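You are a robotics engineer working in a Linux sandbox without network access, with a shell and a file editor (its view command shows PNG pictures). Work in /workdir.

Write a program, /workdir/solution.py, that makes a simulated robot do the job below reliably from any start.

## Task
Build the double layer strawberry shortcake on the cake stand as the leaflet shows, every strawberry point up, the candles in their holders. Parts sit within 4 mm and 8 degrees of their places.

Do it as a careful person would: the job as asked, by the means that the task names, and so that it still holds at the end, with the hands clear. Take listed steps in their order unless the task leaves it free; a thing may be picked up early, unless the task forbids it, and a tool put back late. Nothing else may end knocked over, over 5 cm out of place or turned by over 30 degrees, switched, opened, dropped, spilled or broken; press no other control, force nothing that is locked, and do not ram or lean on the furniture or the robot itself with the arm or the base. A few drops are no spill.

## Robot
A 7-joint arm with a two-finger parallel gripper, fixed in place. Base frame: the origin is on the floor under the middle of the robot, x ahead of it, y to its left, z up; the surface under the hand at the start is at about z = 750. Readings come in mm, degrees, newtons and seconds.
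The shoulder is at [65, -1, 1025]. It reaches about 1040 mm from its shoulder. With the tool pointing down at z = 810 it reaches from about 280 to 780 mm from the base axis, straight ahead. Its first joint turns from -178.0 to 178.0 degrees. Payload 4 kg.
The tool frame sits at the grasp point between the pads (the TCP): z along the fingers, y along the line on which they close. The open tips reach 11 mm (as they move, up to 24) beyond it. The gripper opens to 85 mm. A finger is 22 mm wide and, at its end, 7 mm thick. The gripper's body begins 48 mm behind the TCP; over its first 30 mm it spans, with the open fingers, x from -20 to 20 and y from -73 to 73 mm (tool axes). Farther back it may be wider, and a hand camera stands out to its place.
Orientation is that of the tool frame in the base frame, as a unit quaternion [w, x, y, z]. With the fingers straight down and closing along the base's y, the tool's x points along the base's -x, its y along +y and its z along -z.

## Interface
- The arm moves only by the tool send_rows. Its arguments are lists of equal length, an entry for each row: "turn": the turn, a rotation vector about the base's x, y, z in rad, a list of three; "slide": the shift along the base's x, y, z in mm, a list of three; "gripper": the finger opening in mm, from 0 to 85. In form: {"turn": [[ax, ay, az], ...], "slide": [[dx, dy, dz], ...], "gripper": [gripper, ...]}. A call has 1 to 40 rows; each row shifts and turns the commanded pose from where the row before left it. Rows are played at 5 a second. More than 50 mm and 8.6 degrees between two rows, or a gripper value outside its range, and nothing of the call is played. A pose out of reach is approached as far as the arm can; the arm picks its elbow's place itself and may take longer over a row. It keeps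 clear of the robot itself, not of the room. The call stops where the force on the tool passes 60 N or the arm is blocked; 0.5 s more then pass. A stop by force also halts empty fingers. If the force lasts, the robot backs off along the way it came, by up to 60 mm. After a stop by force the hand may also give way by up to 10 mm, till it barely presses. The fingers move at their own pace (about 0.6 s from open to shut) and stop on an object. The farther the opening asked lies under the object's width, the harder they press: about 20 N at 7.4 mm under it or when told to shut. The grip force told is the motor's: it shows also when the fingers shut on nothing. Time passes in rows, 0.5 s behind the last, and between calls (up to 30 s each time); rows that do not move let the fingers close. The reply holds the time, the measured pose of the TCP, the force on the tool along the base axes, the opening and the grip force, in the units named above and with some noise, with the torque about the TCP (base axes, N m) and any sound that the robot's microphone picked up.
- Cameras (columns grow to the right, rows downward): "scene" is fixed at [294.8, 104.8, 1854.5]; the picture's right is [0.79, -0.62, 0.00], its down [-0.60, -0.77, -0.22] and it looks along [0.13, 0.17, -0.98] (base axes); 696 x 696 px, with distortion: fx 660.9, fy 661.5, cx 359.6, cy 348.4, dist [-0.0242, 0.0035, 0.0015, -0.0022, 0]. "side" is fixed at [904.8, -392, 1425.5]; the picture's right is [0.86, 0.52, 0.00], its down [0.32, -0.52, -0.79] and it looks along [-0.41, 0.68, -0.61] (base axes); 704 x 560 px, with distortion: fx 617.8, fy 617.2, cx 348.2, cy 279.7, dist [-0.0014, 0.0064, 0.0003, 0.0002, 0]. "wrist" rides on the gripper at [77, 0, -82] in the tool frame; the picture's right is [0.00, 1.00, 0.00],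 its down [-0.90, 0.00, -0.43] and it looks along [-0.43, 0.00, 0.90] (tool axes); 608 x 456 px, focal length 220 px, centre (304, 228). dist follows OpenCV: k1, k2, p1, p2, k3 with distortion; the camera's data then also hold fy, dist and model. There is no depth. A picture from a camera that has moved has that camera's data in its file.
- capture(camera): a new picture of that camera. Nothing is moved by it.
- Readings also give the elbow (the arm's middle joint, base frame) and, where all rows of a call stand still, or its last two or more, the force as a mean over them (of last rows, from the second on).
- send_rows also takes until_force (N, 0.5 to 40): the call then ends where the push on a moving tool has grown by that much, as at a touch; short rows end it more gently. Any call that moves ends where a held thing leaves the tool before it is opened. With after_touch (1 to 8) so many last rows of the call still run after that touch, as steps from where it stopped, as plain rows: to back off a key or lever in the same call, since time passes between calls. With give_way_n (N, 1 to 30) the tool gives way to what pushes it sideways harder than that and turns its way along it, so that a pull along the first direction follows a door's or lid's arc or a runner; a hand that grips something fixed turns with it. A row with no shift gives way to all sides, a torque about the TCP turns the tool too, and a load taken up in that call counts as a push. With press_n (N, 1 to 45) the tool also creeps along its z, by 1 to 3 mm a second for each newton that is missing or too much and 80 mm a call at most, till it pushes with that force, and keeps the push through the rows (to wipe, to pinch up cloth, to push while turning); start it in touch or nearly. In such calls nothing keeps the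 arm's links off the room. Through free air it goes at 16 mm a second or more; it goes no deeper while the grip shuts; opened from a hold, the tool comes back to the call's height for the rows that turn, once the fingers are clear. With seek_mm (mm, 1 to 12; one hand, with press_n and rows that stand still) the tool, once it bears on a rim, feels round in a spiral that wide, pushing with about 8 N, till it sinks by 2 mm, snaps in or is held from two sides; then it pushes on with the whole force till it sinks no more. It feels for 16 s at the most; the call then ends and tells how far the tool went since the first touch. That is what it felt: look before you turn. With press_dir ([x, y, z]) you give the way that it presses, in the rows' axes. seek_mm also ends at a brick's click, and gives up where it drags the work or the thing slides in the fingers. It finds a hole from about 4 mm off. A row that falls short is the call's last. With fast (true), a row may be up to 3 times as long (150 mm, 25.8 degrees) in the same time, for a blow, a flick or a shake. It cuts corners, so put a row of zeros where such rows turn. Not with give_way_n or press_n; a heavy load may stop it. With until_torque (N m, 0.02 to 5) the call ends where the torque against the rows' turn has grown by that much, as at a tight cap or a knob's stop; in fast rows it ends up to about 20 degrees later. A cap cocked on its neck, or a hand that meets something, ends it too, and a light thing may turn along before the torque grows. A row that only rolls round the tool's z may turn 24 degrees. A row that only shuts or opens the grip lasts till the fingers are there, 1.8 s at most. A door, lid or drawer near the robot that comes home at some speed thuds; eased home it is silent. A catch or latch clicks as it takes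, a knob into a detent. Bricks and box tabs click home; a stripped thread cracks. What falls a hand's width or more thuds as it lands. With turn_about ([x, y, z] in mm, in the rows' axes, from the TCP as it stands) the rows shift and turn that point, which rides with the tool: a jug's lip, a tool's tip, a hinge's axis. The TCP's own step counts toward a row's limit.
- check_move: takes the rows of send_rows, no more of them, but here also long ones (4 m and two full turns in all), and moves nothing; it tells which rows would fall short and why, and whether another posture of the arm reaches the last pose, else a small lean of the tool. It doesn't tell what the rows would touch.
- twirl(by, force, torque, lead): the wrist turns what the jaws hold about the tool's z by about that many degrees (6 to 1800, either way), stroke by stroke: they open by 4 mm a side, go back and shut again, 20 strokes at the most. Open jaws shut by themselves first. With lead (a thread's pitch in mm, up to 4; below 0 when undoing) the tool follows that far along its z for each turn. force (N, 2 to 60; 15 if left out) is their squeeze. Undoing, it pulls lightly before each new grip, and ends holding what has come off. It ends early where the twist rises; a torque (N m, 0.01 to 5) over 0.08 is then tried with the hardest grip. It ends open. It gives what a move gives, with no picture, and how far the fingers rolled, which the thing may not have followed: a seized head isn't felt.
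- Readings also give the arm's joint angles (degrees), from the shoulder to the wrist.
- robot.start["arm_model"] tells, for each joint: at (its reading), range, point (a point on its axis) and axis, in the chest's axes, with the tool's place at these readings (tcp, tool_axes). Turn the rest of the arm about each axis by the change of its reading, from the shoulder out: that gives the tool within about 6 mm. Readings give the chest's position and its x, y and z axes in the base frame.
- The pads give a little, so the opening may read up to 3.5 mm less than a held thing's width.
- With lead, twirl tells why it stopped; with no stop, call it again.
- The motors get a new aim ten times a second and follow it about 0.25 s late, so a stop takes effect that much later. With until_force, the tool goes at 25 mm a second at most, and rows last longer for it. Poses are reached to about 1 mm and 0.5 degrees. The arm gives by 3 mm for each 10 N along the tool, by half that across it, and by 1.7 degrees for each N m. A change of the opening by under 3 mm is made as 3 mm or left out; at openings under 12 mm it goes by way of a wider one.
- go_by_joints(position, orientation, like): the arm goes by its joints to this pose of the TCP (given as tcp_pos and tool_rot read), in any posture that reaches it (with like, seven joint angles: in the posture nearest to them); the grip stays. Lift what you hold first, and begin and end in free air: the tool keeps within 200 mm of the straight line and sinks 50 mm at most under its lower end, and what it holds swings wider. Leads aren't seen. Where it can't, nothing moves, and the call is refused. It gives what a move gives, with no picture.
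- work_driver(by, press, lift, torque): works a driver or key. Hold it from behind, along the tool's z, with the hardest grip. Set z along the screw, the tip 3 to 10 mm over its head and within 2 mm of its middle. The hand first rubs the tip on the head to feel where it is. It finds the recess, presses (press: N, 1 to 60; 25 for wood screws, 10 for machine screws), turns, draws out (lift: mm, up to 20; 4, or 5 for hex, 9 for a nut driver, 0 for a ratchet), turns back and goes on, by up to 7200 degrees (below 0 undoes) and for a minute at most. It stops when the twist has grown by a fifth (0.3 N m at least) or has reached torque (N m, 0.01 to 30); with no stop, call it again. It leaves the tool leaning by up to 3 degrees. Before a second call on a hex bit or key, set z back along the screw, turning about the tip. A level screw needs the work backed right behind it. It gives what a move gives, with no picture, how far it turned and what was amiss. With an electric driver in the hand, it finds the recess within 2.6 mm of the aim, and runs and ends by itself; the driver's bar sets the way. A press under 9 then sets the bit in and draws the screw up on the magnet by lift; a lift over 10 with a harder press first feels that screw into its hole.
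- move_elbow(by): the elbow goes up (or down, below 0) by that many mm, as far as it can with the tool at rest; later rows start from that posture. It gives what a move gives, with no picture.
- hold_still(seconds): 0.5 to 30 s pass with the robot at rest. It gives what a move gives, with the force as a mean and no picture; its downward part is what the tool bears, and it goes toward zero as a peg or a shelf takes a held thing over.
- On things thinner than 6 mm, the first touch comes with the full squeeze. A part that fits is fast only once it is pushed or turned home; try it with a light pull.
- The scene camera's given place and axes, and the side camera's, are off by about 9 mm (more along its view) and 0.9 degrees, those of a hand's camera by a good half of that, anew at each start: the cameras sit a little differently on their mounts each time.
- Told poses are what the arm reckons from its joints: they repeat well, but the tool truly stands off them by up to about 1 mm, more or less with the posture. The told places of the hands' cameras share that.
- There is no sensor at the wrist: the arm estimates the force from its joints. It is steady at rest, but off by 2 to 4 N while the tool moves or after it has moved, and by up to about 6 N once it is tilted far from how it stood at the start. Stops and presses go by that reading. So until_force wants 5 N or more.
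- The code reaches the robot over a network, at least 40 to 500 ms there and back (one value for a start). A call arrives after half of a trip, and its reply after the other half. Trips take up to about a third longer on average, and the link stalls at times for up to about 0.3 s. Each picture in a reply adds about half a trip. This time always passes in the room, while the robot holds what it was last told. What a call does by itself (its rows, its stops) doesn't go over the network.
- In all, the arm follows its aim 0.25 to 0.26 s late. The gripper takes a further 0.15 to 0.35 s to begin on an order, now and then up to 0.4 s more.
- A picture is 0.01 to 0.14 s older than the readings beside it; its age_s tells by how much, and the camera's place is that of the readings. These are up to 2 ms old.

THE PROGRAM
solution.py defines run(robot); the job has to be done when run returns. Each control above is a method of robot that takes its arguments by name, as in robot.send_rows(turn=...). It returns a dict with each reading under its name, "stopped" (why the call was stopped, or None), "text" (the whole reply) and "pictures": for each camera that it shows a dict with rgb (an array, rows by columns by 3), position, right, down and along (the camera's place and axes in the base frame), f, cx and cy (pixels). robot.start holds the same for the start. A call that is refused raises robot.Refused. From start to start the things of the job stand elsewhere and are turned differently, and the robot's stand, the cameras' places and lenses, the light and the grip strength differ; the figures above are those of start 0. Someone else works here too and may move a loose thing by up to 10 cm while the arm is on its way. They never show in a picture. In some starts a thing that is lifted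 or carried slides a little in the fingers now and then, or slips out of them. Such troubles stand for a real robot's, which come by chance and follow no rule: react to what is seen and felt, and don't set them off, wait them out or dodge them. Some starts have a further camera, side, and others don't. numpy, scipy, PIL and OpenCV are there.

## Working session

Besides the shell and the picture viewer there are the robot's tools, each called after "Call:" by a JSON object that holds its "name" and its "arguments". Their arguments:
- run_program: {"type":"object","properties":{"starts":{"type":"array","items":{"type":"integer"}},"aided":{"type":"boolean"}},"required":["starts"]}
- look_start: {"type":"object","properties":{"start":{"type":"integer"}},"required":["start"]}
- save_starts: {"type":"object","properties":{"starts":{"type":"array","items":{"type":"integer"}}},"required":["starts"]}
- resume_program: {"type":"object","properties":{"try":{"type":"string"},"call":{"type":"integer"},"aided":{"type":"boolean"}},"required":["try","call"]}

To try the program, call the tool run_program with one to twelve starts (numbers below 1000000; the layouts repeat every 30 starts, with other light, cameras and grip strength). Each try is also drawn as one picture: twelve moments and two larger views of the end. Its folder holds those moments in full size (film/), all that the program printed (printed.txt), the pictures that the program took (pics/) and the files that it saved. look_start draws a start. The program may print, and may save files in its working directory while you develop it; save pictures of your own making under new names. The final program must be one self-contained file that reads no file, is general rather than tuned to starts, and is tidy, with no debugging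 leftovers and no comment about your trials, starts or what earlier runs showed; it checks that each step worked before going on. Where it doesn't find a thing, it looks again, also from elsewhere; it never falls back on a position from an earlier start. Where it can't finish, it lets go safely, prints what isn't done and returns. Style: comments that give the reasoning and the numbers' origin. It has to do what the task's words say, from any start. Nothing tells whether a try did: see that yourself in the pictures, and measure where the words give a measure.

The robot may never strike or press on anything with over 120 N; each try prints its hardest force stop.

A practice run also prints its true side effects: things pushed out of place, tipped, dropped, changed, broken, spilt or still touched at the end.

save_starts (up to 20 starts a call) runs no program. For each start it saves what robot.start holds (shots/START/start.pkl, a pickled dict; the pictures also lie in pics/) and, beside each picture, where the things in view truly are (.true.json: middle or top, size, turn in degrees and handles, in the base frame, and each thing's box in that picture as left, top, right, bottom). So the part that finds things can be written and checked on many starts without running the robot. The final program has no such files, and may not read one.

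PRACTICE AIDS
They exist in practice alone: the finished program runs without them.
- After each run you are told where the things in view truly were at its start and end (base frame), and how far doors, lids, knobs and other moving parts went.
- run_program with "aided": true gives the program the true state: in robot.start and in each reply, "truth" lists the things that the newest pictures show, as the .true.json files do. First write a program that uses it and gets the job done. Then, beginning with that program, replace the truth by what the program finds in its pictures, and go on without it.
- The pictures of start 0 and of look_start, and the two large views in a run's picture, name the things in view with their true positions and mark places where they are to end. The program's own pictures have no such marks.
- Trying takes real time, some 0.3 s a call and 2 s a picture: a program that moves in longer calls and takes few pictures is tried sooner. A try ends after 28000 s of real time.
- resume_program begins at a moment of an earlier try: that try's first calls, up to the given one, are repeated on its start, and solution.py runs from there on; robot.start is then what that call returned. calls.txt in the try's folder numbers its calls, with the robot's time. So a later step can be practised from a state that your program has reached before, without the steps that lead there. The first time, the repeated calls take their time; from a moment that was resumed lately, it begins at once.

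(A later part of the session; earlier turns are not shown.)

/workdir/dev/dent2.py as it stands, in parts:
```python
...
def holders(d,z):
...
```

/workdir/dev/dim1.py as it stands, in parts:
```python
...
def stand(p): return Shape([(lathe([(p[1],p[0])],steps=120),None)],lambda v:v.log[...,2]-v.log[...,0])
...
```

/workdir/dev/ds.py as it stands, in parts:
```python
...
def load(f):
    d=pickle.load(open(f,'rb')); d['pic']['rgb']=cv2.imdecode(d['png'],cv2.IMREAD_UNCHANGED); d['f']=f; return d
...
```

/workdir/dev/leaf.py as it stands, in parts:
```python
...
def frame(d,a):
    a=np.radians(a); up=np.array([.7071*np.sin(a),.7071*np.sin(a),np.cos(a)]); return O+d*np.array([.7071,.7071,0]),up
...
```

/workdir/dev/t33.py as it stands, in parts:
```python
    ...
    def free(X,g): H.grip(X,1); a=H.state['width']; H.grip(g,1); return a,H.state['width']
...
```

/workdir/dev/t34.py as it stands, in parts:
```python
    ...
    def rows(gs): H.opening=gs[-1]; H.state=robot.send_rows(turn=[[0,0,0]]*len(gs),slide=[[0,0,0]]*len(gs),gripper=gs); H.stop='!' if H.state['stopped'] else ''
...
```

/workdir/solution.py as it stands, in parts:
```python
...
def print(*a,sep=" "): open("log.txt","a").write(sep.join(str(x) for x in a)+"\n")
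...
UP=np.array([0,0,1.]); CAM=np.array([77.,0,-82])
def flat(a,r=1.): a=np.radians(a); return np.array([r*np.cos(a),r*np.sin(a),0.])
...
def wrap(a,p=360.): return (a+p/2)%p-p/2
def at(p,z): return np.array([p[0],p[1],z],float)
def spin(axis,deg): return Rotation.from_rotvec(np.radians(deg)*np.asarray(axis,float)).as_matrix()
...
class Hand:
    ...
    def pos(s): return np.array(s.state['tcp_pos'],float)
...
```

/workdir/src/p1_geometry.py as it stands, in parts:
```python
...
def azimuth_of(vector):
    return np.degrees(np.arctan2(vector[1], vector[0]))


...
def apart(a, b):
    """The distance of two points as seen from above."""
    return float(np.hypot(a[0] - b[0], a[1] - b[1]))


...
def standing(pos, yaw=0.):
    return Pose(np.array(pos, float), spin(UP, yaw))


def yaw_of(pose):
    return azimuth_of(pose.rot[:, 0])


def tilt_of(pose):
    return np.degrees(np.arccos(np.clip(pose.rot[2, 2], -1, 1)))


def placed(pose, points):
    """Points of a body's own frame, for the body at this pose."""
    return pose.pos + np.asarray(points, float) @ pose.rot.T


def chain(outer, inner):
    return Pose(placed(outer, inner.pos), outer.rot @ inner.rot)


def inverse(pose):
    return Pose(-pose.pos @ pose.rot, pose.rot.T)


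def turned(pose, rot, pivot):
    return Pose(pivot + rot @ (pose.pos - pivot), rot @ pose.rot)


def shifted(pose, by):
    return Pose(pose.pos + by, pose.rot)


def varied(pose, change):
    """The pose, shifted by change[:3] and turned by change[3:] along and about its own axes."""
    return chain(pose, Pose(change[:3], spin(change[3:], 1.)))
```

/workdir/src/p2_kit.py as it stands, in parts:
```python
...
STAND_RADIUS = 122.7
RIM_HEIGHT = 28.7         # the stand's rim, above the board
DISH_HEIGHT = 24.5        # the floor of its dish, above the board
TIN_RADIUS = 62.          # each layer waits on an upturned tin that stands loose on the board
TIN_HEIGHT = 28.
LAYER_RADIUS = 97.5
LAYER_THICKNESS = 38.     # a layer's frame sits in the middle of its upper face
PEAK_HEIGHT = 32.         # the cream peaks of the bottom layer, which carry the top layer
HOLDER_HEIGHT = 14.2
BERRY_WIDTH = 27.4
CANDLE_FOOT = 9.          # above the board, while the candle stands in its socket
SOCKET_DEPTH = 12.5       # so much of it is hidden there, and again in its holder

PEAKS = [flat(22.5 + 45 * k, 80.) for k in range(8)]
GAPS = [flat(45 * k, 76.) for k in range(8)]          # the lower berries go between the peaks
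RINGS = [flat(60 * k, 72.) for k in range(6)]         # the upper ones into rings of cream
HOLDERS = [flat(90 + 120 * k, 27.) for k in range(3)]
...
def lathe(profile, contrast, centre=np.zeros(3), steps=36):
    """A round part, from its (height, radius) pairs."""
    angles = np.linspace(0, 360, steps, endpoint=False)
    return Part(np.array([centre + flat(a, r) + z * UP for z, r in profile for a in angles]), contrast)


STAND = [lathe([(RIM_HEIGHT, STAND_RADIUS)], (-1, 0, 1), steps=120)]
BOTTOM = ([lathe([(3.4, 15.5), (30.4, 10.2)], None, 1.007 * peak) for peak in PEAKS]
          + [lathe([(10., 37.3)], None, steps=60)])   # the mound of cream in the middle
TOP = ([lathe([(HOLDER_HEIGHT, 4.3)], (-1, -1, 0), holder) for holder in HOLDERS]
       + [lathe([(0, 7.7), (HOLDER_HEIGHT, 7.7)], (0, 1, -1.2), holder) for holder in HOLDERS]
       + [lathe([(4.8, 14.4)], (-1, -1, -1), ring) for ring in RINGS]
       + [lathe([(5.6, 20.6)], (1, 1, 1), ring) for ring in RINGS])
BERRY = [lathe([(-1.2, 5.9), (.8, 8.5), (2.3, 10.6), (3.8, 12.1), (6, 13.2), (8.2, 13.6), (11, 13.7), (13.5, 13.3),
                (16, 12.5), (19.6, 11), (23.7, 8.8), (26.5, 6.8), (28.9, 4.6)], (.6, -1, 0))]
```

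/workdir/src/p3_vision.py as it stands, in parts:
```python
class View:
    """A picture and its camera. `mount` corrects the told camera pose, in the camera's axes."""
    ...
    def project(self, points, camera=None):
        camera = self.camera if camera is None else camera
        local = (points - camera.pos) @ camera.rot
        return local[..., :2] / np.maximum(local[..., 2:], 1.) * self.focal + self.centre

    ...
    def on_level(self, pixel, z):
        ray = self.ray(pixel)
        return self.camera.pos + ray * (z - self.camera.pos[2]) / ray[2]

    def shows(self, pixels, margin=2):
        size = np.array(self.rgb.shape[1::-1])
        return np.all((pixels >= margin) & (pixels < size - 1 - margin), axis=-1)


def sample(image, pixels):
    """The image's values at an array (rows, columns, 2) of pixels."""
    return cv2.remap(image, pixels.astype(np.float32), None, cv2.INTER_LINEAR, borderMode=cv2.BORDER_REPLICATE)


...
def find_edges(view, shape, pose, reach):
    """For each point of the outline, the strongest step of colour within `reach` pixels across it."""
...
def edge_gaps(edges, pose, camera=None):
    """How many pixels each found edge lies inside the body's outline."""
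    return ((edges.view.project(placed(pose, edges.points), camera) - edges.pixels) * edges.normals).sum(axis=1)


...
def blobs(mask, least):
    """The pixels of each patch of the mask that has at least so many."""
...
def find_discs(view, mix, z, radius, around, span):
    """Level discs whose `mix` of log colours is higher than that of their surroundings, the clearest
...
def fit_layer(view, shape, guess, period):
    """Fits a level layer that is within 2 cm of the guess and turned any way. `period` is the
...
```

View /workdir/view/a.png

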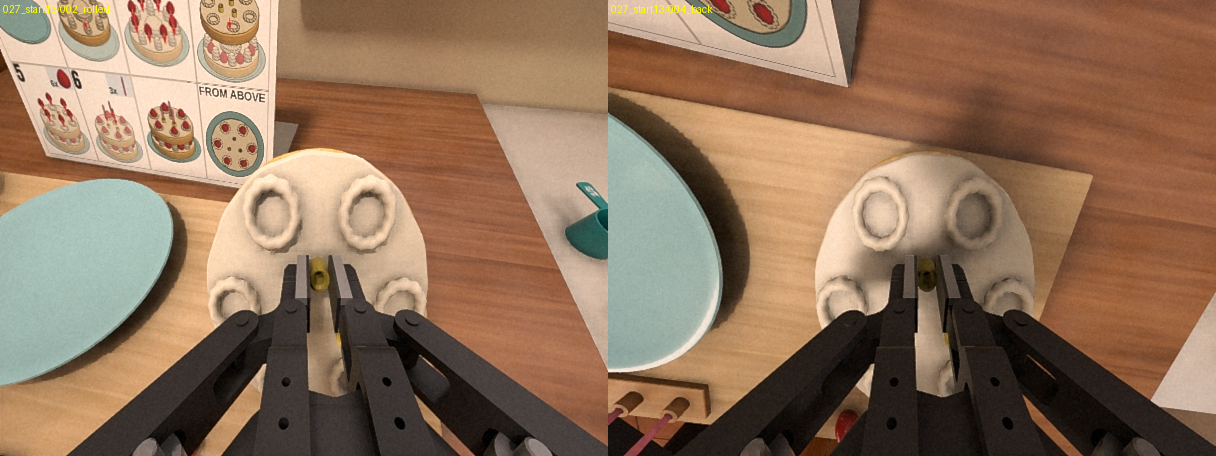

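```bash
cd /workdir && cat >> src/p2_kit.py <<'E'
E
python - <<'E'
s=open('/workdir/src/p2_kit.py').read().rstrip()+'''
# A candle's frame sits at its foot. One shape is what stands out of a socket or holder, the other
# what stands out of the fingers.
CANDLE = [lathe([(SOCKET_DEPTH, 3.85), (65.5, 3.8), (68.5, 2.)], (1, -2, 1), steps=24)]
CANDLE_END = [lathe([(0, 2.), (3, 3.8), (28, 3.8)], (1, -2, 1), steps=24)]


'''
s=s.replace("SOCKET_DEPTH = 12.5 ","SOCKET_DEPTH = 13.  ")
open('/workdir/src/p2_kit.py','w').write(s)
E
cat >> src/p3_vision.py <<'E'
def pinkness(view):
    """log(R B / G G): about 0 for wood, cream and steel, 0.5 to 0.9 for the candles, over 1 for the
    berries and under -0.6 for the holders. The median takes out the camera's colour cast."""
    pink = view.log @ np.float32([1, -2, 1])
    return pink - np.median(pink)


def red_patches(view):
    """Berries are the only things both pinker than a candle and twice as red as blue."""
    red = (pinkness(view) > .6) & (view.log[..., 0] - view.log[..., 2] > .75)
    return blobs(ndimage.binary_opening(red, iterations=2), 50)


def pink_patches(view):
    berries = np.zeros(view.rgb.shape[:2], bool)
    for patch in red_patches(view):
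        berries[patch[:, 1], patch[:, 0]] = True
    pink = (pinkness(view) > .35) & (view.log[..., 0] - view.log[..., 2] < .9) & (view.rgb[..., 0] > 60)
    return blobs(pink & ~ndimage.binary_dilation(berries, iterations=4), 25)


def calibrate(views, board):
    """Finds how the hand camera sits on its mount, and the board's height, from standing berries
    that were seen from many sides. Returns both and the berries' places."""
    spots, sightings = [], []
    for view in views:
        for patch in red_patches(view):
            spot = at(view.on_level(patch.mean(axis=0), board + 13), board)
            pose, share = fit([view], BERRY, standing(spot), (0, 1, 2), (4, 2))
            if share > .7 and view.shows(patch, 4).all() and abs(pose.pos[2] - board) < 40:
                # The berries stand 7 cm apart, and the uncorrected camera errs by less than 3 cm.
                if all(apart(spot, other) > 30 for other in spots):
                    spots.append(spot)
                k = np.argmin([apart(spot, other) for other in spots])
                sightings.append((k, find_edges(view, BERRY, pose, 2)))
    if len(sightings) < 2 * len(spots) or len(spots) < 6:
        return None

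    def gaps(x):
        return np.concatenate([edges.weights * edge_gaps(edges, standing(at(x[7 + 2 * k:], x[6])),
                                                         varied(edges.view.told, x[:6])) for k, edges in sightings])

    x = np.r_[np.zeros(6), board, np.array(spots)[:, :2].ravel()]
    for loss in ('soft_l1', 'cauchy'):   # the second one lets go of a berry that was moved meanwhile
        x = least_squares(gaps, x, loss=loss, f_scale=.5, x_scale='jac', max_nfev=40).x
    if np.median(abs(gaps(x))) > .5:
        return None
    return x[:6], x[6], [at(spot, x[6]) for spot in x[7:].reshape(-1, 2)]


E
cat > src/p4_hand.py <<'E'
# ---------------------------------------------------------------------------------------------
# The arm
# ---------------------------------------------------------------------------------------------

CAMERA = np.array([77., 0., -82.])   # the hand camera, in the tool frame
TIP = 24.                            # nearly shut fingers reach so far beyond the TCP


class Trouble(Exception):
    """A step did not work."""


class Dropped(Trouble):
    """What was held has left the fingers."""


def pointing(azimuth, lean=0.):
    """Tool axes with the fingers down and the camera toward `azimuth`; `lean` swings the tips that way."""
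    return spin(flat(azimuth - 90), lean) @ np.column_stack([flat(azimuth), flat(azimuth - 90), -UP])


def facing(azimuth, point, period=180.):
    """Of the azimuths that are a period apart, the one that points most nearly away from the robot."""
    return azimuth_of(point) + wrap(azimuth - azimuth_of(point), period)


def ease(rows):
    """The share of a move that is done after each row, starting and ending gently."""
    return (1 - np.cos(np.linspace(0, np.pi, rows + 1)[1:])) / 2


def line(start, end, speed=200.):
    """A pose for each row of a straight move; at most 40 mm and 7.6 degrees a row, under the robot's limits."""
    turn = Rotation.from_matrix(end.rot @ start.rot.T).as_rotvec(degrees=True)
    seconds = max(np.linalg.norm(end.pos - start.pos) / speed, np.linalg.norm(turn) / 38) * np.pi / 2
    return [Pose(start.pos + (end.pos - start.pos) * s, spin(turn, s) @ start.rot) for s in ease(int(5 * seconds) + 1)]


class Hand:
    def __init__(self, robot):
        self.robot = robot
        self.readings = robot.start
        self.opening = 85.       # the order that goes with every row
        self.loaded = False

    @property
    def pose(self):
        w, x, y, z = self.readings['tool_rot']
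        return Pose(np.array(self.readings['tcp_pos'], float), Rotation.from_quat([x, y, z, w]).as_matrix())

    @property
    def width(self):
        return self.readings['width']

    @property
    def squeeze(self):
        return self.readings['grip_force']

    def holds(self):
        return self.squeeze > .5 and self.width > 3

    def wait(self, seconds):
        self.readings = self.robot.hold_still(seconds=seconds)

    def grip(self, opening, rows=3):
        self.opening = float(opening)
        still = [[0., 0., 0.]] * rows
        self.readings = self.robot.send_rows(turn=still, slide=still, gripper=[self.opening] * rows)

    def release(self, opening):
        self.loaded = False
        self.grip(opening)

    def follow(self, poses, **options):
        """Plays the poses as rows. Returns False where a touch that was asked for ended them."""
        poses = list(poses) + [poses[-1]] * 2   # the arm follows a quarter of a second late
        end = poses[-1]
        while poses:
            steps = list(zip([self.pose] + poses, poses[:40]))
            self.readings = self.robot.send_rows(
                turn=[Rotation.from_matrix(b.rot @ a.rot.T).as_rotvec().tolist() for a, b in steps],
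                slide=[(b.pos - a.pos).tolist() for a, b in steps], gripper=[self.opening] * len(steps), **options)
            done, stopped = len(steps), self.readings['stopped']
            if stopped and 'left the tool' in stopped:
                # Soft things that settle in the grip set this stop off too: go on from the nearest row.
                self.wait(.5)
                done = 1 + np.argmin([np.linalg.norm(b.pos - self.pose.pos) + 100 * np.linalg.norm(b.rot - self.pose.rot)
                                      for _, b in steps])
            elif stopped and options:
                return False
            elif stopped:
                raise Trouble(f'the arm was stopped ({stopped})')
            if self.loaded and not self.holds():
                self.loaded = False
                raise Dropped('what was held slipped out of the fingers')
            poses = poses[done:]
        if np.linalg.norm(self.pose.pos - end.pos) > 10:
            raise Trouble('a place is out of reach')
        return True

    def move(self, pose, speed=200., **options):
        return self.follow(line(self.pose, pose, speed), **options)

    def rise(self, by, speed=100.):
        self.move(shifted(self.pose, by * UP), speed)

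    def settle(self, pose):
        """A move ends up to 1 mm off, but the reading is good to 0.1 mm, so the rest can be made up."""
        for _ in range(3):
            if np.linalg.norm(self.pose.pos - pose.pos) < .3:
                break
            self.move(pose, 30.)

    def travel(self, pose, height):
        """Up to `height`, across, and down to the pose."""
        way = [self.pose]
        if way[0].pos[2] < height - 2:
            way.append(Pose(at(way[0].pos, height), way[0].rot))
        above = Pose(at(pose.pos, max(height, pose.pos[2])), pose.rot)
        # The last joint ends half a turn from facing outward, so a long turn has to go by way of that.
        twists = [wrap(azimuth_of(p.rot[:, 1]) + 90 - azimuth_of(p.pos)) for p in (way[-1], above)]
        if abs(twists[1] - twists[0]) > 140:
            middle = (way[-1].pos + above.pos) / 2
            way.append(Pose(middle, pointing(azimuth_of(middle) + np.mean(twists))))
        way += [above, pose] if pose.pos[2] < height else [pose]
        self.follow([row for a, b in zip(way, way[1:]) for row in line(a, b)])

    def swing(self, pose):
        """Goes by the joints, into the elbow-up posture from which the whole board is in reach."""
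        x, y, z, w = Rotation.from_matrix(pose.rot).as_quat()
        self.readings = self.robot.go_by_joints(position=pose.pos.tolist(), orientation=[w, x, y, z],
                                                like=[float(azimuth_of(pose.pos)), 20, 0, 90, 0, 70, 0])


E
cat > src/p5_job.py <<'E'
# ---------------------------------------------------------------------------------------------
# The job
# ---------------------------------------------------------------------------------------------

TABLE = 750.          # as the task gives it, roughly; only the first looks rest on it
BERRY_GRIP = 32.      # the TCP above a berry's base: the tips then end just under its widest part
CANDLE_GRIP = 56.     # the TCP above a candle's foot


def camera_at(point, azimuth, lean):
    """The tool pose that puts the hand camera at this point."""
    rot = pointing(azimuth, lean)
    return Pose(point - rot @ CAMERA, rot)


def rolled(layer, azimuth, radius, angle):
    """A layer that is tipped up toward `azimuth`, about a line `radius` behind the middle of its underside."""
    return turned(layer, spin(flat(azimuth - 90), angle), layer.pos - flat(azimuth, radius) - LAYER_THICKNESS * UP)


def sits(layer, goal, period):
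    """Errors of a layer add to those of the berries on it, 1.3 mm for each degree, so it may
    use only a part of the task's 4 mm."""
    return apart(layer.pos, goal.pos) < 1.5 and abs(wrap(yaw_of(layer) - yaw_of(goal), period)) < 1.1


class Job:
    def __init__(self, robot):
        self.robot = robot
        self.hand = Hand(robot)
        self.mount = np.zeros(6)
        self.board = TABLE + 10
        self.stand = self.bottom = self.top = None   # poses, as last seen
        self.spare = []        # where loose berries were last seen
        self.berries = []      # where berries stand in their places
        self.candles = []      # the feet of the candles that stand in their holders
        self.strength = None   # the gripper's full force
        self.berry_order = None

    # ----- looking -----

    def look(self, camera='wrist'):
        return View(self.robot.capture(camera=camera)['pictures'][camera], self.mount * (camera == 'wrist'))

    def skyline(self):
        """The height of the highest thing on the board."""
        tops = [self.board + 100] + [berry[2] + 30 for berry in self.berries] + [foot[2] + 78 for foot in self.candles]
        return max(tops + ([self.top.pos[2] + HOLDER_HEIGHT] if self.top else []))

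    def travel(self, pose, below=TIP):
        """`below` is how far the fingers, or what they hold, reach under the TCP."""
        self.hand.travel(pose, self.skyline() + below + 15)

    def look_down(self, point, height=205., lean=10.):
        """From 205 mm up a layer fills the part of the picture that the fingers leave free."""
        self.travel(camera_at(point + height * UP, azimuth_of(point), lean))
        return self.look()

    def stand_guesses(self):
        """Rough places of the stand: by the fixed cameras, and where the arm hides it, by the hand's."""
        def discs(view):
            return [centre for contrast, centre in
                    find_discs(view, (-1, 0, 1), self.board + RIM_HEIGHT, STAND_RADIUS, np.zeros(3), 900) if contrast > .3]

        for camera in self.robot.start['pictures']:
            yield from discs(View(self.robot.start['pictures'][camera]))[:1]
        for turn in (0, 45, -45, 90, -90):
            azimuth = azimuth_of(self.robot.start['tcp_pos']) + turn
            self.hand.swing(camera_at(flat(azimuth, 560) + (TABLE + 450) * UP, azimuth, 15))
            yield from discs(self.look())[:1]

    def survey(self):
        """Finds the stand and the two layers from high above, calibrates the hand camera and learns the grip."""
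        for guess in self.stand_guesses():
            # From a little nearer than the stand, the berries in front of it are clear of the fingers.
            azimuth = azimuth_of(guess)
            self.hand.swing(camera_at(at(guess - flat(azimuth, 70), TABLE + 440), azimuth, 15))
            self.hand.wait(.5)
            view = self.look()
            stands = find_discs(view, (-1, 0, 1), guess[2], STAND_RADIUS, guess, 150)
            if not stands:
                continue
            layers = [centre for _, centre in find_discs(view, (0, 0, 1), self.board + TIN_HEIGHT + LAYER_THICKNESS,
                                                         LAYER_RADIUS, guess, 450) if apart(centre, stands[0][1]) > 200][:2]
            if len(layers) == 2:
                break
        else:
            raise Trouble('the stand and the two layers were not found')

        def yellowest(centre):   # only the top layer has yellow holders near its middle
            around = np.array([[centre + 7 * UP + flat(a, r) for a in range(0, 360, 5)] for r in range(15, 45, 3)])
            return sample(pinkness(view), view.project(around)).min()

        top, bottom = sorted(layers, key=yellowest)
        self.stand, self.bottom, self.top = standing(at(stands[0][1], self.board)), standing(bottom), standing(top)
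        self.calibrate_camera(view)
        self.hand.grip(0, 4)
        self.strength = self.hand.squeeze
        self.hand.grip(85)

    def calibrate_camera(self, overview):
        """The told camera pose is off by several mm, more than a ring or a holder forgives."""
        spots = [overview.on_level(patch.mean(axis=0), self.board + 13) for patch in red_patches(overview)]
        spots = [spot for spot in spots if apart(spot, self.stand.pos) < 500 and np.hypot(*spot[:2]) < np.hypot(*self.stand.pos[:2]) + 100]
        views = [overview]
        for poses in ([(0, 28), (-80, -12), (80, 20)], [(80, -12), (0, 0), (-80, 20)]) * 2:
            layer = self.bottom if len(views) % 6 == 1 else self.top
            group = np.mean(sorted(spots, key=lambda spot: apart(spot, layer.pos))[:7], axis=0)
            for twist, lean in poses:
                azimuth = azimuth_of(group) + twist
                self.travel(camera_at(group - 235 * pointing(azimuth, lean - 14)[:, 2], azimuth, lean))
                views.append(self.look())
            found = len(views) > 6 and calibrate(views, self.board)
            if found:
                self.mount, self.board, self.spare = found
                return
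        raise Trouble('the hand camera could not be calibrated')

    def find_stand(self):
        for height in (240., 240., 330.):
            view = self.look_down(at(self.stand.pos, self.board + RIM_HEIGHT), height)
            for _, centre in find_discs(view, (-1, 0, 1), self.board + RIM_HEIGHT, STAND_RADIUS, self.stand.pos, 150)[:1]:
                moved = apart(centre, self.stand.pos)
                self.stand, share = fit([view], STAND, standing(at(centre, self.board)), (0, 1), (10, 4, 2))
                if share > .6 and moved < 30:
                    return
        raise Trouble('the stand was not found')

    def find_layer(self, shape, guess, period, lean=10.):
        """The pose of a layer that lies level at about the guess. Where it is not there, looks round for it."""
        for height in (205., 205., 300., 205.):
            view = self.look_down(guess.pos, height, lean)
            pose, share = fit_layer(view, shape, guess, period)
            if share > .4 and abs(pose.pos[2] - guess.pos[2]) < 8:
                return pose
            for _, centre in find_discs(view, (0, 0, 1), guess.pos[2], LAYER_RADIUS, guess.pos, 130)[:1]:
                guess = Pose(centre, guess.rot)
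        raise Trouble('a sponge layer was not found lying level')

    # ----- the bottom layer -----

    def place_bottom(self):
        on_tin = self.board + TIN_HEIGHT + LAYER_THICKNESS
        self.top = self.find_layer(TOP, standing(at(self.top.pos, on_tin)), 120, lean=18)
        self.find_stand()
        self.bottom = self.find_layer(BOTTOM, standing(at(self.bottom.pos, on_tin)), 45)
        # The leaflet shows the cake square to the row in which the kit is laid out.
        self.heading = azimuth_of(self.top.pos - self.bottom.pos)
        for _ in range(7):
            goal = standing(self.stand.pos + (DISH_HEIGHT + LAYER_THICKNESS) * UP, self.heading)
            if sits(self.bottom, goal, 45):
                break
            try:
                self.draw_bottom(goal)
            except Dropped:
                self.bottom = chain(self.hand.pose, self.in_hand)
                self.hand.release(40)
            z = goal.pos[2] if apart(self.bottom.pos, goal.pos) < 30 else on_tin
            self.bottom = self.find_layer(BOTTOM, standing(at(self.bottom.pos, z), yaw_of(self.bottom)), 45)
            self.bottom = Pose(at(self.bottom.pos, z), self.bottom.rot)
        if apart(self.bottom.pos, goal.pos) > 4 or abs(wrap(yaw_of(self.bottom) - self.heading, 45)) > 8:
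            raise Trouble('the bottom layer could not be centred on the stand')

    def draw_bottom(self, goal):
        """The layer is too wide for the fingers and too soft to be held out by its edge. So one cream
        peak is pinched and raised just over the stand's rim, and the layer is drawn along by it."""
        hand, start = self.hand, self.bottom
        turn = wrap(yaw_of(goal) - yaw_of(start), 45)
        goal = standing(goal.pos, yaw_of(start) + turn)
        way = at(goal.pos - start.pos, 0)
        far = np.linalg.norm(way) > 30
        angles = [yaw_of(start) + azimuth_of(peak) for peak in PEAKS]
        if far:
            angle = min(angles, key=lambda a: abs(wrap(a + turn - azimuth_of(way))))
        else:   # the far edge stays down and only slides lengthwise: take the peak for which that is enough
            angle = min(angles, key=lambda a: abs((way - flat(a + turn, 96) + flat(a, 96)) @ flat(a + 90)))
        peak = start.pos + flat(angle, 80)
        grasp = Pose(peak + (TIP + 2.3) * UP, pointing(facing(angle, peak)))
        self.in_hand = chain(inverse(grasp), start)
        hand.opening = 40.
        self.travel(shifted(grasp, 50 * UP))
        seen, share = fit([self.look()], BOTTOM, start, (0, 1, 5), (4, 2))
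        if share < .3 or apart(seen.pos, start.pos) > 3:
            return
        hand.move(grasp, 60.)
        # The peak gives slowly. Steps of 3 mm end at 7 to 9 N, which holds it and leaves no mark.
        for opening in (25, 22, 19):
            hand.grip(opening, 8)
        hand.loaded = True
        end = chain(goal, inverse(self.in_hand))
        raised = max(grasp.pos[2], end.pos[2]) + (8 if far else 5)
        hand.move(Pose(at(grasp.pos, raised), grasp.rot), 20.)
        # Drawn faster than about 25 mm/s, the layer takes the loose tin along.
        hand.move(Pose(at(end.pos, raised), end.rot), 22.)
        hand.move(shifted(end, UP), 20.)
        hand.release(40)
        self.bottom = goal

    # ----- the berries -----

    def loose_berries(self, view):
        """Where the picture shows berries that are not in their places, if they are on the board."""
        spots = []
        for patch in red_patches(view):
            pixel = patch.mean(axis=0)
            if all(apart(view.on_level(pixel, berry[2] + 13), berry) > 16 for berry in self.berries):
                spots.append(at(view.on_level(pixel, self.board + 13), self.board))
        return spots

    def hover_over_berry(self, twist):
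        """Stops over the next loose berry. Returns the grasp for it."""
        while self.spare:
            spot = self.spare.pop(0)
            for _ in range(4):
                rot = pointing(azimuth_of(spot) + twist)
                self.travel(Pose(spot + (BERRY_GRIP + 70) * UP, rot))
                view = self.look()
                seen = [s for s in self.loose_berries(view) if all(apart(s, other) > 15 for other in self.spare) and apart(s, spot) < 130]
                if not seen:
                    break
                nearest = min(seen, key=lambda s: apart(s, spot))
                moved, spot = apart(nearest, spot), nearest
                if moved < 15:
                    berry, share = fit([view], BERRY, standing(spot), (0, 1), (4, 2))
                    if share > .7:
                        return Pose(berry.pos + BERRY_GRIP * UP, rot)
                    break
        raise Trouble('no loose berry was found')

    def held_berry(self, view, guess):
        """Where the berry is in the tool frame. None if no upright berry is between the fingers."""
        berry, share = fit([view], BERRY, standing(placed(self.hand.pose, guess)), (0, 1), (6, 3, 2))
        return placed(inverse(self.hand.pose), berry.pos) if share > .5 else None

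    def pick_berry(self, twist):
        hand = self.hand
        hand.opening = 45.
        grasp = self.hover_over_berry(twist)
        hand.move(grasp, 100.)
        hand.settle(grasp)
        if self.berry_order is None:
            self.berry_order = BERRY_WIDTH - np.interp(self.strength, (20, 28), (1.5, .9))
        seen = self.held_berry(self.look(), [0, 0, BERRY_GRIP])
        if seen is None or np.hypot(*seen[:2]) > 2:
            self.spare.insert(0, at(grasp.pos, self.board))
            return None
        for _ in range(5):
            hand.grip(self.berry_order, 6)
            if hand.squeeze > .9:
                break
            self.berry_order -= .4
            hand.grip(45)
        hand.loaded = True
        hand.rise(25)
        return self.held_berry(self.look(), [seen[0], 0, seen[2]])

    def place_berry(self, layer, shape, place):
        hand = self.hand
        goal = placed(layer, place)
        azimuth = facing(azimuth_of(goal - layer.pos) + 90, goal)
        held = self.pick_berry(azimuth - azimuth_of(goal))
        if held is None:
            return False
        rot = pointing(azimuth)
        self.travel(Pose(goal + (BERRY_GRIP + 40) * UP, rot), BERRY_GRIP)
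        view = self.look()
        now = self.held_berry(view, held)
        seen, share = fit([view], shape, layer, (0, 1, 5), (3, 2))
        goal = placed(seen, place)
        down = Pose(goal - rot @ now, rot)
        hand.move(shifted(down, 9 * UP), 50.)
        hand.settle(shifted(down, 9 * UP))
        hand.move(shifted(down, .5 * UP), 30.)
        hand.release(38)
        hand.rise(45)
        berry, share = fit([self.look()], BERRY, standing(goal), (0, 1), (4, 2))
        self.berries.append(goal)
        return True

    def lay_berries(self, layer, shape, places):
        for place in places:
            for _ in range(6):
                try:
                    if self.place_berry(layer, shape, place):
                        break
                except Dropped:
                    pass
            else:
                raise Trouble('a berry could not be placed')

    # ----- the top layer -----

    def place_top(self):
        hand = self.hand
        goal = standing(self.stand.pos + (DISH_HEIGHT + 2 * LAYER_THICKNESS + PEAK_HEIGHT) * UP, self.heading)
        hand.opening = 72.
        self.top = start = self.find_layer(TOP, self.top, 120, lean=18)
        goal = standing(goal.pos, yaw_of(start) + wrap(self.heading - yaw_of(start), 120))
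        angle = facing(yaw_of(start) + azimuth_of(HOLDERS[0]), start.pos, 120)
        rot = pointing(angle, 11)
        hand.opening = 26.
        grasp = Pose(start.pos + flat(angle, 28.5) + (2 + 11 * np.sin(np.radians(11))) * UP - TIP * rot[:, 2], rot)
        self.travel(shifted(grasp, 25 * UP))
        seen, share = fit([self.look()], TOP, start, (0, 1, 5), (4, 2))
        grasp = chain(seen, chain(inverse(start), grasp))
        start = seen
        hand.move(grasp, 50.)
        hand.settle(grasp)
        hand.grip(np.interp(self.strength, (20, 28), (10.4, 11.8)), 1)
        hand.wait(4)
        hand.loaded = True
        holding = chain(inverse(start), grasp)
        hang = 48.
        hand.follow([chain(shifted(rolled(start, angle, TIN_RADIUS, hang * s), (min(1, 4 * s) + 10 * max(0, 3 * s - 2) ** 2) * UP), holding)
                     for s in ease(30)])
        self.look()
        angle += yaw_of(goal) - yaw_of(start)
        over = chain(rolled(goal, angle, 83., hang), holding)
        hand.move(Pose(at(hand.pose.pos, over.pos[2] + 35), hand.pose.rot), 60.)
        hand.move(shifted(over, 35 * UP), 70.)
        self.look()
        hand.move(shifted(over, 5 * UP), 30.)
        hand.follow([chain(shifted(rolled(goal, angle, 83., hang * (1 - s)), (5 - 4.5 * s) * UP), holding) for s in ease(30)])
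        self.look()
        hand.release(26)
        hand.wait(2)
        self.top = goal
        hand.opening = 26.
        hand.rise(25)
        hand.opening = 72.
        self.top = self.find_layer(TOP, goal, 120)

    # ----- the candles -----

    def place_candle(self, holder):
        hand = self.hand
        hand.opening = 26.
        view = self.look_down(at(self.stand.pos - flat(self.heading + 90, 120), self.board + 80), 260)
        spots = [at(view.on_level(patch.mean(axis=0), self.board + 55), self.board + CANDLE_FOOT) for patch in pink_patches(view)]
        spots = [s for s in spots if 130 < apart(s, self.stand.pos) < 260]
        candle, share = fit([view], CANDLE, standing(min(spots, key=lambda s: apart(s, self.bottom.pos))), (0, 1), (8, 4, 2))
        rot = pointing(azimuth_of(self.top.pos))
        self.travel(Pose(candle.pos + (CANDLE_GRIP + 50) * UP, rot))
        candle, share = fit([self.look()], CANDLE, candle, (0, 1), (6, 3, 2))
        grasp = Pose(candle.pos + CANDLE_GRIP * UP, rot)
        hand.move(grasp, 80.)
        hand.settle(grasp)
        hand.grip(4, 5)
        hand.loaded = True
        hand.rise(30, 50.)
        foot, share = fit([self.look()], CANDLE_END, standing(hand.pose.pos - CANDLE_GRIP * UP), (0, 1), (4, 2))
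        mouth = placed(self.top, holder + HOLDER_HEIGHT * UP)
        self.travel(Pose(mouth + (CANDLE_GRIP + 15) * UP, rot), CANDLE_GRIP)
        view = self.look()
        foot, share = fit([view], CANDLE_END, standing(hand.pose.pos - CANDLE_GRIP * UP), (0, 1), (4, 2))
        seen, share = fit([view], TOP, self.top, (0, 1, 5), (3, 2))
        mouth = placed(seen, holder + HOLDER_HEIGHT * UP)
        entry = Pose(hand.pose.pos + mouth - foot.pos, rot)
        hand.move(shifted(entry, 3 * UP), 40.)
        hand.settle(shifted(entry, 3 * UP))
        hand.move(shifted(entry, -SOCKET_DEPTH * UP), 15.)
        hand.release(20)
        hand.rise(60)
        self.candles.append(mouth - SOCKET_DEPTH * UP)
        candle, share = fit([self.look()], CANDLE, standing(self.candles[-1]), (0, 1), (4, 2))

    def build(self):
        self.survey()
        self.place_bottom()
        self.spare.sort(key=lambda spot: apart(spot, self.top.pos), reverse=True)
        self.lay_berries(self.bottom, BOTTOM, GAPS)
        self.place_top()
        self.lay_berries(self.top, TOP, RINGS)
        for holder in HOLDERS:
            self.place_candle(holder)
        self.look_down(self.top.pos, 240)


def run(robot):
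    try:
        Job(robot).build()
    except Trouble as trouble:
        print('Not finished:', trouble)
E
cat > dev/wrap.py <<'E'


# ---- development wrapper ----
import pickle, sys, traceback
np.set_printoptions(precision=1,suppress=True,linewidth=200)
def LOG(*a): open('log.txt','a').write(' '.join(str(x) for x in a)+'\n')
def caller():
    f=sys._getframe(2)
    while f and (f.f_code.co_name in ('look','look_down','follow','move','travel','rise','settle','grip','release','wait','w','<listcomp>','swing') ): f=f.f_back
    return f.f_code.co_name
class Proxy:
    def __init__(s,robot): s.r=robot; s.start=robot.start; s.Refused=robot.Refused; s.n=0; s.state=robot.start; s.truth=robot.start.get('truth',[]); s.calls=0
    def capture(s,camera):
        r=s.r.capture(camera=camera); s.n+=1; s.calls+=1; pic=dict(r['pictures'][camera]); pic['rgb']=None; tag=caller(); s.truth=r.get('truth',[])
        pickle.dump(dict(pic=pic,truth=s.truth,mount=JOB.mount,board=JOB.board,state={k:v for k,v in s.state.items() if k not in('pictures','truth','arm_model')},png=cv2.imencode('.png',r['pictures'][camera]['rgb'])[1]),open(f'{s.n:03d}_{tag}.pkl','wb'))
        LOG(f"#{s.n} c{s.calls} t{s.state['time']:.0f} {tag}",s.state['tcp_pos'],f"w{s.state['width']}/{s.state['grip_force']}",'F',s.state['force'])
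        return r
    def __getattr__(s,n):
        def call(**k):
            s.calls+=1; r=getattr(s.r,n)(**k)
            if 'tcp_pos' in r: s.state=r
            if r.get('stopped'): LOG('  STOP',caller(),r['stopped'][:60],r['tcp_pos'],r['width'],r['grip_force'])
            elif n=='hold_still' or n=='send_rows' and not np.any(k['slide']): LOG('  grip',caller(),round(k.get('gripper',[-1])[0],1),f"-> {r['width']}/{r['grip_force']}",'Fz',r['force'][2])
            return r
        return call
_fit=fit; DEPTH=[0]
def fit(views,shape,pose,free,*a,**k):
    p,s=_fit(views,shape,pose,free,*a,**k); who=sys._getframe(1).f_code.co_name
    name={id(v):n for n,v in globals().items() if n in('STAND','BOTTOM','TOP','BERRY','CANDLE','CANDLE_END')}.get(id(shape),'TOP' if len(shape)>4 else 'X')
    if who not in ('calibrate',) and not who.startswith('<'):
        key={'STAND':'stand','BOTTOM':'bottom','TOP':'top','BERRY':'straw'}.get(name,'?'); c=p.pos+p.rot[:,2]*{'STAND':15,'BOTTOM':-3.5,'TOP':-12,'BERRY':15}.get(name,0)
        T=[t for t in PROXY.truth if key in t['name']]; o=''
        if T:
            t=min(T,key=lambda t:np.linalg.norm(c-t['centre'])); o=f"| vs truth {c-t['centre']} tilt {t['tilt']}"+(f" yaw {t['yaw']}" if key in('top','bottom') else '')
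        LOG(f'    fit {who} {name}',p.pos,'moved',p.pos-pose.pos,f'yaw {yaw_of(p):.1f} tilt {tilt_of(p):.1f} share {s:.2f}',o)
    return p,s
_init=Job.__init__
def init(self,robot):
    global JOB; JOB=self; _init(self,robot)
Job.__init__=init
def traced(name):
    f=getattr(Job,name)
    def w(self,*a,**k):
        if name in SAVE: pickle.dump({k:(tuple(v) if isinstance(v,Pose) else v) for k,v in vars(self).items() if k not in('robot','hand')}|{'opening':self.hand.opening},open(f'state_{PROXY.calls:03d}_{name}.pk','wb'))
        LOG('>',name,f'c{PROXY.calls}')
        try: r=f(self,*a,**k)
        except Trouble as e: LOG('  RAISE',name,repr(e)); raise
        if name=='survey': LOG('  mount',self.mount,'board',round(self.board,1),'strength',self.strength,len(self.spare))
        return r
    setattr(Job,name,w)
SAVE=('place_bottom','lay_berries','place_top','place_candle','place_berry')
for n in SAVE+('survey',):
    if hasattr(Job,n): traced(n)
def restore(job,path):
    d=pickle.load(open(path,'rb')); job.hand.opening=d.pop('opening')
    for k,v in d.items(): setattr(job,k,Pose(*v) if isinstance(v,tuple) else v)
_run=run
def run(robot):
    global PROXY; PROXY=Proxy(robot)
    try: (globals().get('experiment') or _run)(PROXY)
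    except Exception: LOG(traceback.format_exc()); raise
E
cat > mk.sh <<'E'
#!/bin/bash
# ./mk.sh [dev [experiment]]
cd /workdir; cat src/p[0-9]_*.py > solution.py
if [ -n "$1" ]; then cat dev/wrap.py >> solution.py; fi
if [ -n "$2" ]; then cat dev/$2.py >> solution.py; fi
python -c "import ast;exec(open('solution.py').read())"
E
chmod +x mk.sh; ./mk.sh dev; python - <<'E'
exec(open('/workdir/solution.py').read())
print(pointing(30,10)); h=flat(30);t=np.radians(10); z=-np.cos(t)*UP+np.sin(t)*h; x=np.cos(t)*h+np.sin(t)*UP; print(np.column_stack([x,np.cross(z,x),z])-pointing(30,10))
E
```

```text
[[ 0.9  0.5  0.2]
 [ 0.5 -0.9  0.1]
 [ 0.2  0.  -1. ]]
[[ 0. -0.  0.]
 [-0. -0. -0.]
 [ 0. -0.  0.]]
```

Call:
{"name": "run_program", "arguments": {"starts": [3], "aided": true}}

```text
start 3: the program ran to its end; ended at 682 s after 381 calls; force stops 0; side effects: cake berry4 broken; picture: runs/037_start3/film.png
truly, at the start (base frame, mm): cake stand middle [547.0, 365.0, 777.0], turned -45.0 degrees; bottom sponge layer middle [363.0, 584.0, 825.0], turned -35.0 degrees; top sponge layer middle [767.0, 181.0, 816.0], turned -35.0 degrees; hulled strawberry middle [298.0, 349.0, 777.0], turned -45.0 degrees; hulled strawberry middle [319.0, 421.0, 777.0], turned 2.0 degrees; hulled strawberry middle [244.0, 397.0, 777.0], turned 49.0 degrees; hulled strawberry middle [268.0, 471.0, 777.0], turned 96.0 degrees; hulled strawberry middle [196.0, 451.0, 777.0], turned 143.0 degrees; hulled strawberry middle [212.0, 518.0, 777.0], turned -170.0 degrees; hulled strawberry middle [148.0, 504.0, 777.0], turned -123.0 degrees; hulled strawberry middle [530.0, 114.0, 777.0], turned -76.0 degrees; hulled strawberry middle [600.0, 133.0, 777.0], turned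 -29.0 degrees; hulled strawberry middle [585.0, 67.0, 777.0], turned 18.0 degrees; hulled strawberry middle [650.0, 81.0, 777.0], turned 65.0 degrees; hulled strawberry middle [633.0, 14.0, 777.0], turned 112.0 degrees; hulled strawberry middle [705.0, 34.0, 777.0], turned 159.0 degrees
truly, at the end (base frame, mm): cake stand middle [547.0, 365.0, 777.0], turned -45.0 degrees; bottom sponge layer middle [544.0, 365.0, 821.0], turned -41.0 degrees; top sponge layer middle [546.0, 364.0, 883.0], turned -46.0 degrees; hulled strawberry middle [469.0, 360.0, 840.0], turned -57.0 degrees; hulled strawberry middle [488.0, 416.0, 840.0], turned -10.0 degrees; hulled strawberry middle [539.0, 440.0, 840.0], turned 30.0 degrees; hulled strawberry middle [267.0, 471.0, 777.0], turned 96.0 degrees; hulled strawberry middle [594.0, 422.0, 840.0], turned 104.0 degrees; hulled strawberry middle [620.0, 370.0, 840.0], turned 153.0 degrees; hulled strawberry middle [148.0, 505.0, 777.0], turned -121.0 degrees; hulled strawberry middle [494.0, 309.0, 840.0], turned -56.0 degrees; hulled strawberry middle [615.0, 382.0, 911.0], turned -10.0 degrees; hulled strawberry middle [600.0, 316.0, 840.0], turned 37.0 degrees; hulled strawberry middle [496.0, 414.0, 912.0], turned 97.0 degrees; hulled strawberry middle [596.0, 314.0, 911.0], turned 139.0 degrees; hulled strawberry middle [566.0, 433.0, 911.0], turned -166.0 degrees
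Not finished: no loose berry was found
```

```bash
cd /workdir; cut -c1-190 runs/037_start3/log.txt | sed -n '1,95p'
```

```text
> survey c0
  grip survey -1 -> 85.1/0.1 Fz -0.5
#1 c3 t8 survey [435.1, 292.5, 1090.5] w85.1/0.1 F [0.2, 0.6, -0.5]
#2 c5 t13 calibrate_camera [201.0, 369.2, 892.7] w85.1/0.0 F [0.1, 0.8, 0.3]
#3 c7 t18 calibrate_camera [254.2, 442.3, 919.8] w85.1/0.2 F [-1.4, -0.5, 0.6]
#4 c9 t26 calibrate_camera [296.9, 402.6, 903.4] w85.1/0.0 F [-1.0, 0.4, 0.3]
#5 c11 t31 calibrate_camera [626.6, 69.3, 920.6] w85.1/0.0 F [-1.0, 1.0, 0.5]
#6 c13 t35 calibrate_camera [605.2, 57.5, 919.1] w85.1/0.1 F [-0.5, -0.4, -0.2]
#7 c15 t40 calibrate_camera [607.6, 124.8, 902.8] w85.1/0.1 F [0.0, -2.3, 1.4]
  grip survey 0.0 -> 0.0/21.3 Fz 0.8
  grip survey 85.0 -> 85.1/0.1 Fz 0.8
  mount [-2.9 -0.1 -1.8 -0.3  0.3 -0.2] board 762.0 strength 21.3 14
> place_bottom c17
#8 c19 t50 find_layer [722.8, 170.2, 931.3] w85.1/0.1 F [0.9, 0.0, 0.4]
    fit fit_layer TOP [765.7 180.9 828.2] moved [-1.1 -0.9  0.2] yaw -34.9 tilt 0.0 share 0.83 | vs truth [-1.3 -0.1  0.2] tilt 0 yaw -35.0
#9 c21 t54 find_stand [501.9, 335.1, 936.9] w85.1/0.1 F [1.7, -1.3, -0.2]
    fit find_stand STAND [546.8 364.8 762. ] moved [-1.1 -3.1  0. ] yaw 0.0 tilt 0.0 share 0.95 | vs truth [-0.2 -0.2  0. ] tilt 0
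#10 c23 t57 find_layer [333.0, 538.0, 938.9] w85.1/0.0 F [1.4, -1.4, 0.5]
    fit fit_layer BOTTOM [363.  584.1 827.8] moved [ 0.2  0.3 -0.2] yaw 10.1 tilt 0.0 share 0.64 | vs truth [-0.   0.1 -0.7] tilt 0 yaw -35.0
#11 c25 t61 draw_bottom [406.0, 516.0, 903.2] w40.0/0.1 F [-0.9, 0.2, 0.6]
    fit draw_bottom BOTTOM [363.4 584.  827.8] moved [ 0.5 -0.1  0. ] yaw 10.0 tilt 0.0 share 0.36 | vs truth [ 0.4  0.  -0.7] tilt 0 yaw -35.0
  grip draw_bottom 25.0 -> 25.5/1.7 Fz 1.1
  grip draw_bottom 22.0 -> 22.8/3.5 Fz 1.5
  grip draw_bottom 19.0 -> 20.7/8.0 Fz 1.5
  grip draw_bottom 40.0 -> 40.5/0.0 Fz 1.5
#12 c37 t105 find_layer [495.4, 329.8, 935.7] w40.5/0.0 F [0.6, -0.8, -0.1]
    fit fit_layer BOTTOM [543.3 363.8 824.1] moved [-0.5 -1.  -0.4] yaw 1.8 tilt 0.0 share 0.70 | vs truth [-0.7 -0.2 -0.4] tilt 0 yaw -43.0
#13 c39 t108 draw_bottom [572.1, 439.0, 901.0] w40.5/0.1 F [-1.6, -1.9, 0.7]
    fit draw_bottom BOTTOM [543.3 363.5 824.5] moved [ 0.  -0.3  0. ] yaw 1.9 tilt 0.0 share 0.39 | vs truth [-0.7 -0.5  0. ] tilt 0 yaw -43.0
  grip draw_bottom 25.0 -> 25.5/1.1 Fz 1.7
  grip draw_bottom 22.0 -> 23.2/4.1 Fz 0.1
  grip draw_bottom 19.0 -> 21.2/7.0 Fz 2.7
  grip draw_bottom 40.0 -> 40.5/0.0 Fz 1.0
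#14 c49 t128 find_layer [495.4, 330.4, 935.4] w40.5/0.1 F [0.5, 0.8, -1.1]
    fit fit_layer BOTTOM [544.  367.2 824. ] moved [ 0.2 -0.6 -0.5] yaw 3.2 tilt 0.0 share 0.65 | vs truth [-0.   0.2 -0.5] tilt 0 yaw -42.0
#15 c51 t131 draw_bottom [570.3, 442.7, 900.6] w40.5/0.0 F [-1.2, -0.8, 1.5]
    fit draw_bottom BOTTOM [544.1 366.6 824.5] moved [ 0.2 -0.6  0. ] yaw 3.5 tilt 0.0 share 0.38 | vs truth [ 0.1 -0.4  0. ] tilt 0 yaw -42.0
  grip draw_bottom 25.0 -> 25.3/1.8 Fz -0.1
  grip draw_bottom 22.0 -> 22.8/4.9 Fz -0.3
  grip draw_bottom 19.0 -> 21.2/7.9 Fz 1.4
  grip draw_bottom 40.0 -> 40.5/0.1 Fz 1.9
#16 c61 t150 find_layer [495.9, 330.2, 934.6] w40.5/0.1 F [0.5, -0.3, -1.4]
    fit fit_layer BOTTOM [543.4 366.3 823.9] moved [-0.4  1.5 -0.7] yaw 3.5 tilt 0.0 share 0.65 | vs truth [-0.6  0.3 -0.6] tilt 0 yaw -42.0
#17 c63 t153 draw_bottom [569.9, 442.7, 901.1] w40.5/0.1 F [-1.6, -1.2, -0.7]
    fit draw_bottom BOTTOM [543.4 365.7 824.5] moved [ 0.  -0.6  0. ] yaw 3.6 tilt 0.0 share 0.39 | vs truth [-0.6 -0.3  0. ] tilt 0 yaw -42.0
  grip draw_bottom 25.0 -> 25.5/0.4 Fz 1.4
  grip draw_bottom 22.0 -> 22.8/4.0 Fz 1.4
  grip draw_bottom 19.0 -> 20.7/7.6 Fz 0.1
  grip draw_bottom 40.0 -> 40.5/0.0 Fz 1.8
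#18 c73 t173 find_layer [494.9, 330.6, 935.0] w40.5/0.1 F [0.5, -0.4, -0.6]
    fit fit_layer BOTTOM [543.6 366.6 824. ] moved [-0.1 -1.2 -0.5] yaw 3.5 tilt 0.0 share 0.65 | vs truth [-0.4  0.6 -0.5] tilt 0 yaw -41.0
#19 c75 t177 draw_bottom [569.7, 442.3, 900.9] w40.5/0.1 F [-0.8, -1.3, 1.0]
    fit draw_bottom BOTTOM [543.9 365.9 824.5] moved [ 0.2 -0.7  0. ] yaw 3.7 tilt 0.0 share 0.39 | vs truth [-0.1 -0.1  0. ] tilt 0 yaw -41.0
  grip draw_bottom 25.0 -> 25.5/0.7 Fz 1.6
  grip draw_bottom 22.0 -> 23.2/5.8 Fz 0.9
  grip draw_bottom 19.0 -> 20.7/5.7 Fz 1.0
  grip draw_bottom 40.0 -> 39.6/0.0 Fz 1.3
#20 c85 t196 find_layer [495.3, 330.5, 935.1] w39.6/0.1 F [0.1, 0.9, 0.3]
    fit fit_layer BOTTOM [544.4 366.5 824.1] moved [ 0.6 -1.3 -0.4] yaw 3.4 tilt 0.0 share 0.65 | vs truth [-0.6  0.5 -0.4] tilt 0 yaw -42.0
#21 c87 t199 draw_bottom [570.6, 441.9, 901.1] w39.6/0.1 F [-1.0, 0.0, -0.4]
    fit draw_bottom BOTTOM [544.2 366.3 824.5] moved [-0.2 -0.2  0. ] yaw 3.6 tilt 0.0 share 0.38 | vs truth [-0.8  0.3  0. ] tilt 0 yaw -42.0
  grip draw_bottom 25.0 -> 25.5/1.9 Fz 2.0
  grip draw_bottom 22.0 -> 23.2/3.8 Fz 2.8
  grip draw_bottom 19.0 -> 20.7/7.6 Fz 2.4
  grip draw_bottom 40.0 -> 40.5/0.1 Fz 1.2
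#22 c97 t219 find_layer [495.2, 330.4, 936.4] w40.5/0.1 F [1.2, 1.7, -0.1]
    fit fit_layer BOTTOM [544.5 366.7 824. ] moved [ 0.7 -1.2 -0.5] yaw 3.8 tilt 0.0 share 0.65 | vs truth [-0.5 -0.3 -0.5] tilt 0 yaw -41.0
#23 c99 t222 draw_bottom [570.5, 442.6, 900.4] w40.5/0.1 F [-0.9, -1.2, 2.0]
    fit draw_bottom BOTTOM [544.6 366.3 824.5] moved [ 0.2 -0.4  0. ] yaw 4.0 tilt 0.0 share 0.37 | vs truth [-0.4 -0.7  0. ] tilt 0 yaw -41.0
  grip draw_bottom 25.0 -> 25.5/0.2 Fz 2.2
  grip draw_bottom 22.0 -> 23.2/5.6 Fz 2.0
  grip draw_bottom 19.0 -> 21.2/7.2 Fz 2.7
  grip draw_bottom 40.0 -> 40.5/0.0 Fz 0.8
#24 c109 t242 find_layer [495.8, 330.5, 935.0] w40.5/0.1 F [0.0, 0.2, 0.0]
    fit fit_layer BOTTOM [543.7 365.6 824. ] moved [-0.1  0.8 -0.5] yaw 3.9 tilt 0.0 share 0.69 | vs truth [-0.3  0.6 -0.5] tilt 0 yaw -41.0
> lay_berries c109
> place_berry c109
#25 c111 t248 hover_over_berry [146.9, 504.0, 864.2] w45.5/0.1 F [-0.4, -0.2, 1.6]
    fit hover_over_berry BERRY [147.4 504.  762. ] moved [2.1 0.2 0. ] yaw 0.0 tilt 0.0 share 0.89 | vs truth [-0.6  0.   0. ] tilt 0
#26 c116 t254 pick_berry [146.7, 504.2, 794.6] w45.5/0.1 F [-0.5, -0.5, -0.1]
    fit held_berry BERRY [146.9 504.  762.6] moved [ 0.2 -0.1  0. ] yaw 0.0 tilt 0.0 share 0.82 | vs truth [-1.1 -0.   0.6] tilt 0
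  STOP pick_berry stopped in row 5: the held thing left the tool; the commande [147.7, 505.0, 794.7] 29.2 1.9
  RAISE place_berry Dropped('what was held slipped out of the fingers')
> place_berry c118
#27 c120 t260 hover_over_berry [211.7, 518.2, 863.6] w45.5/0.0 F [-0.5, 0.2, 0.5]
    fit hover_over_berry BERRY [211.9 517.8 762. ] moved [ 1.4 -0.5  0. ] yaw 0.0 tilt 0.0 share 0.91 | vs truth [-0.1 -0.2  0. ] tilt 0
#28 c125 t266 pick_berry [212.1, 517.6, 793.5] w45.5/0.0 F [-0.4, -1.3, 0.1]
    fit held_berry BERRY [212.4 517.4 761.5] moved [ 0.1 -0.3  0. ] yaw 0.0 tilt 0.0 share 0.79 | vs truth [ 0.4 -0.6 -0.5] tilt 0
  STOP pick_berry stopped in row 6: the held thing left the tool; the commande [212.3, 517.6, 793.9] 26.0 0.4
  grip pick_berry 45.0 -> 45.5/0.1 Fz 0.2
  grip pick_berry 25.6 -> 26.9/2.6 Fz 0.2
#29 c130 t274 pick_berry [212.5, 517.9, 819.0] w26.9/2.5 F [0.1, 0.0, -1.4]
    fit held_berry BERRY [211.9 517.7 787. ] moved [-1.  -0.2  0. ] yaw 0.0 tilt 0.0 share 0.72 | vs truth [-0.1 -0.3  0. ] tilt 0
#30 c132 t279 place_berry [619.5, 370.6, 896.2] w26.9/3.4 F [0.2, -0.5, 0.3]
    fit held_berry BERRY [618.9 370.7 864.2] moved [ 0.2 -0.2  0. ] yaw 0.0 tilt 0.0 share 0.72 | vs truth [-1.1 -0.3  0.2] tilt 0
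```

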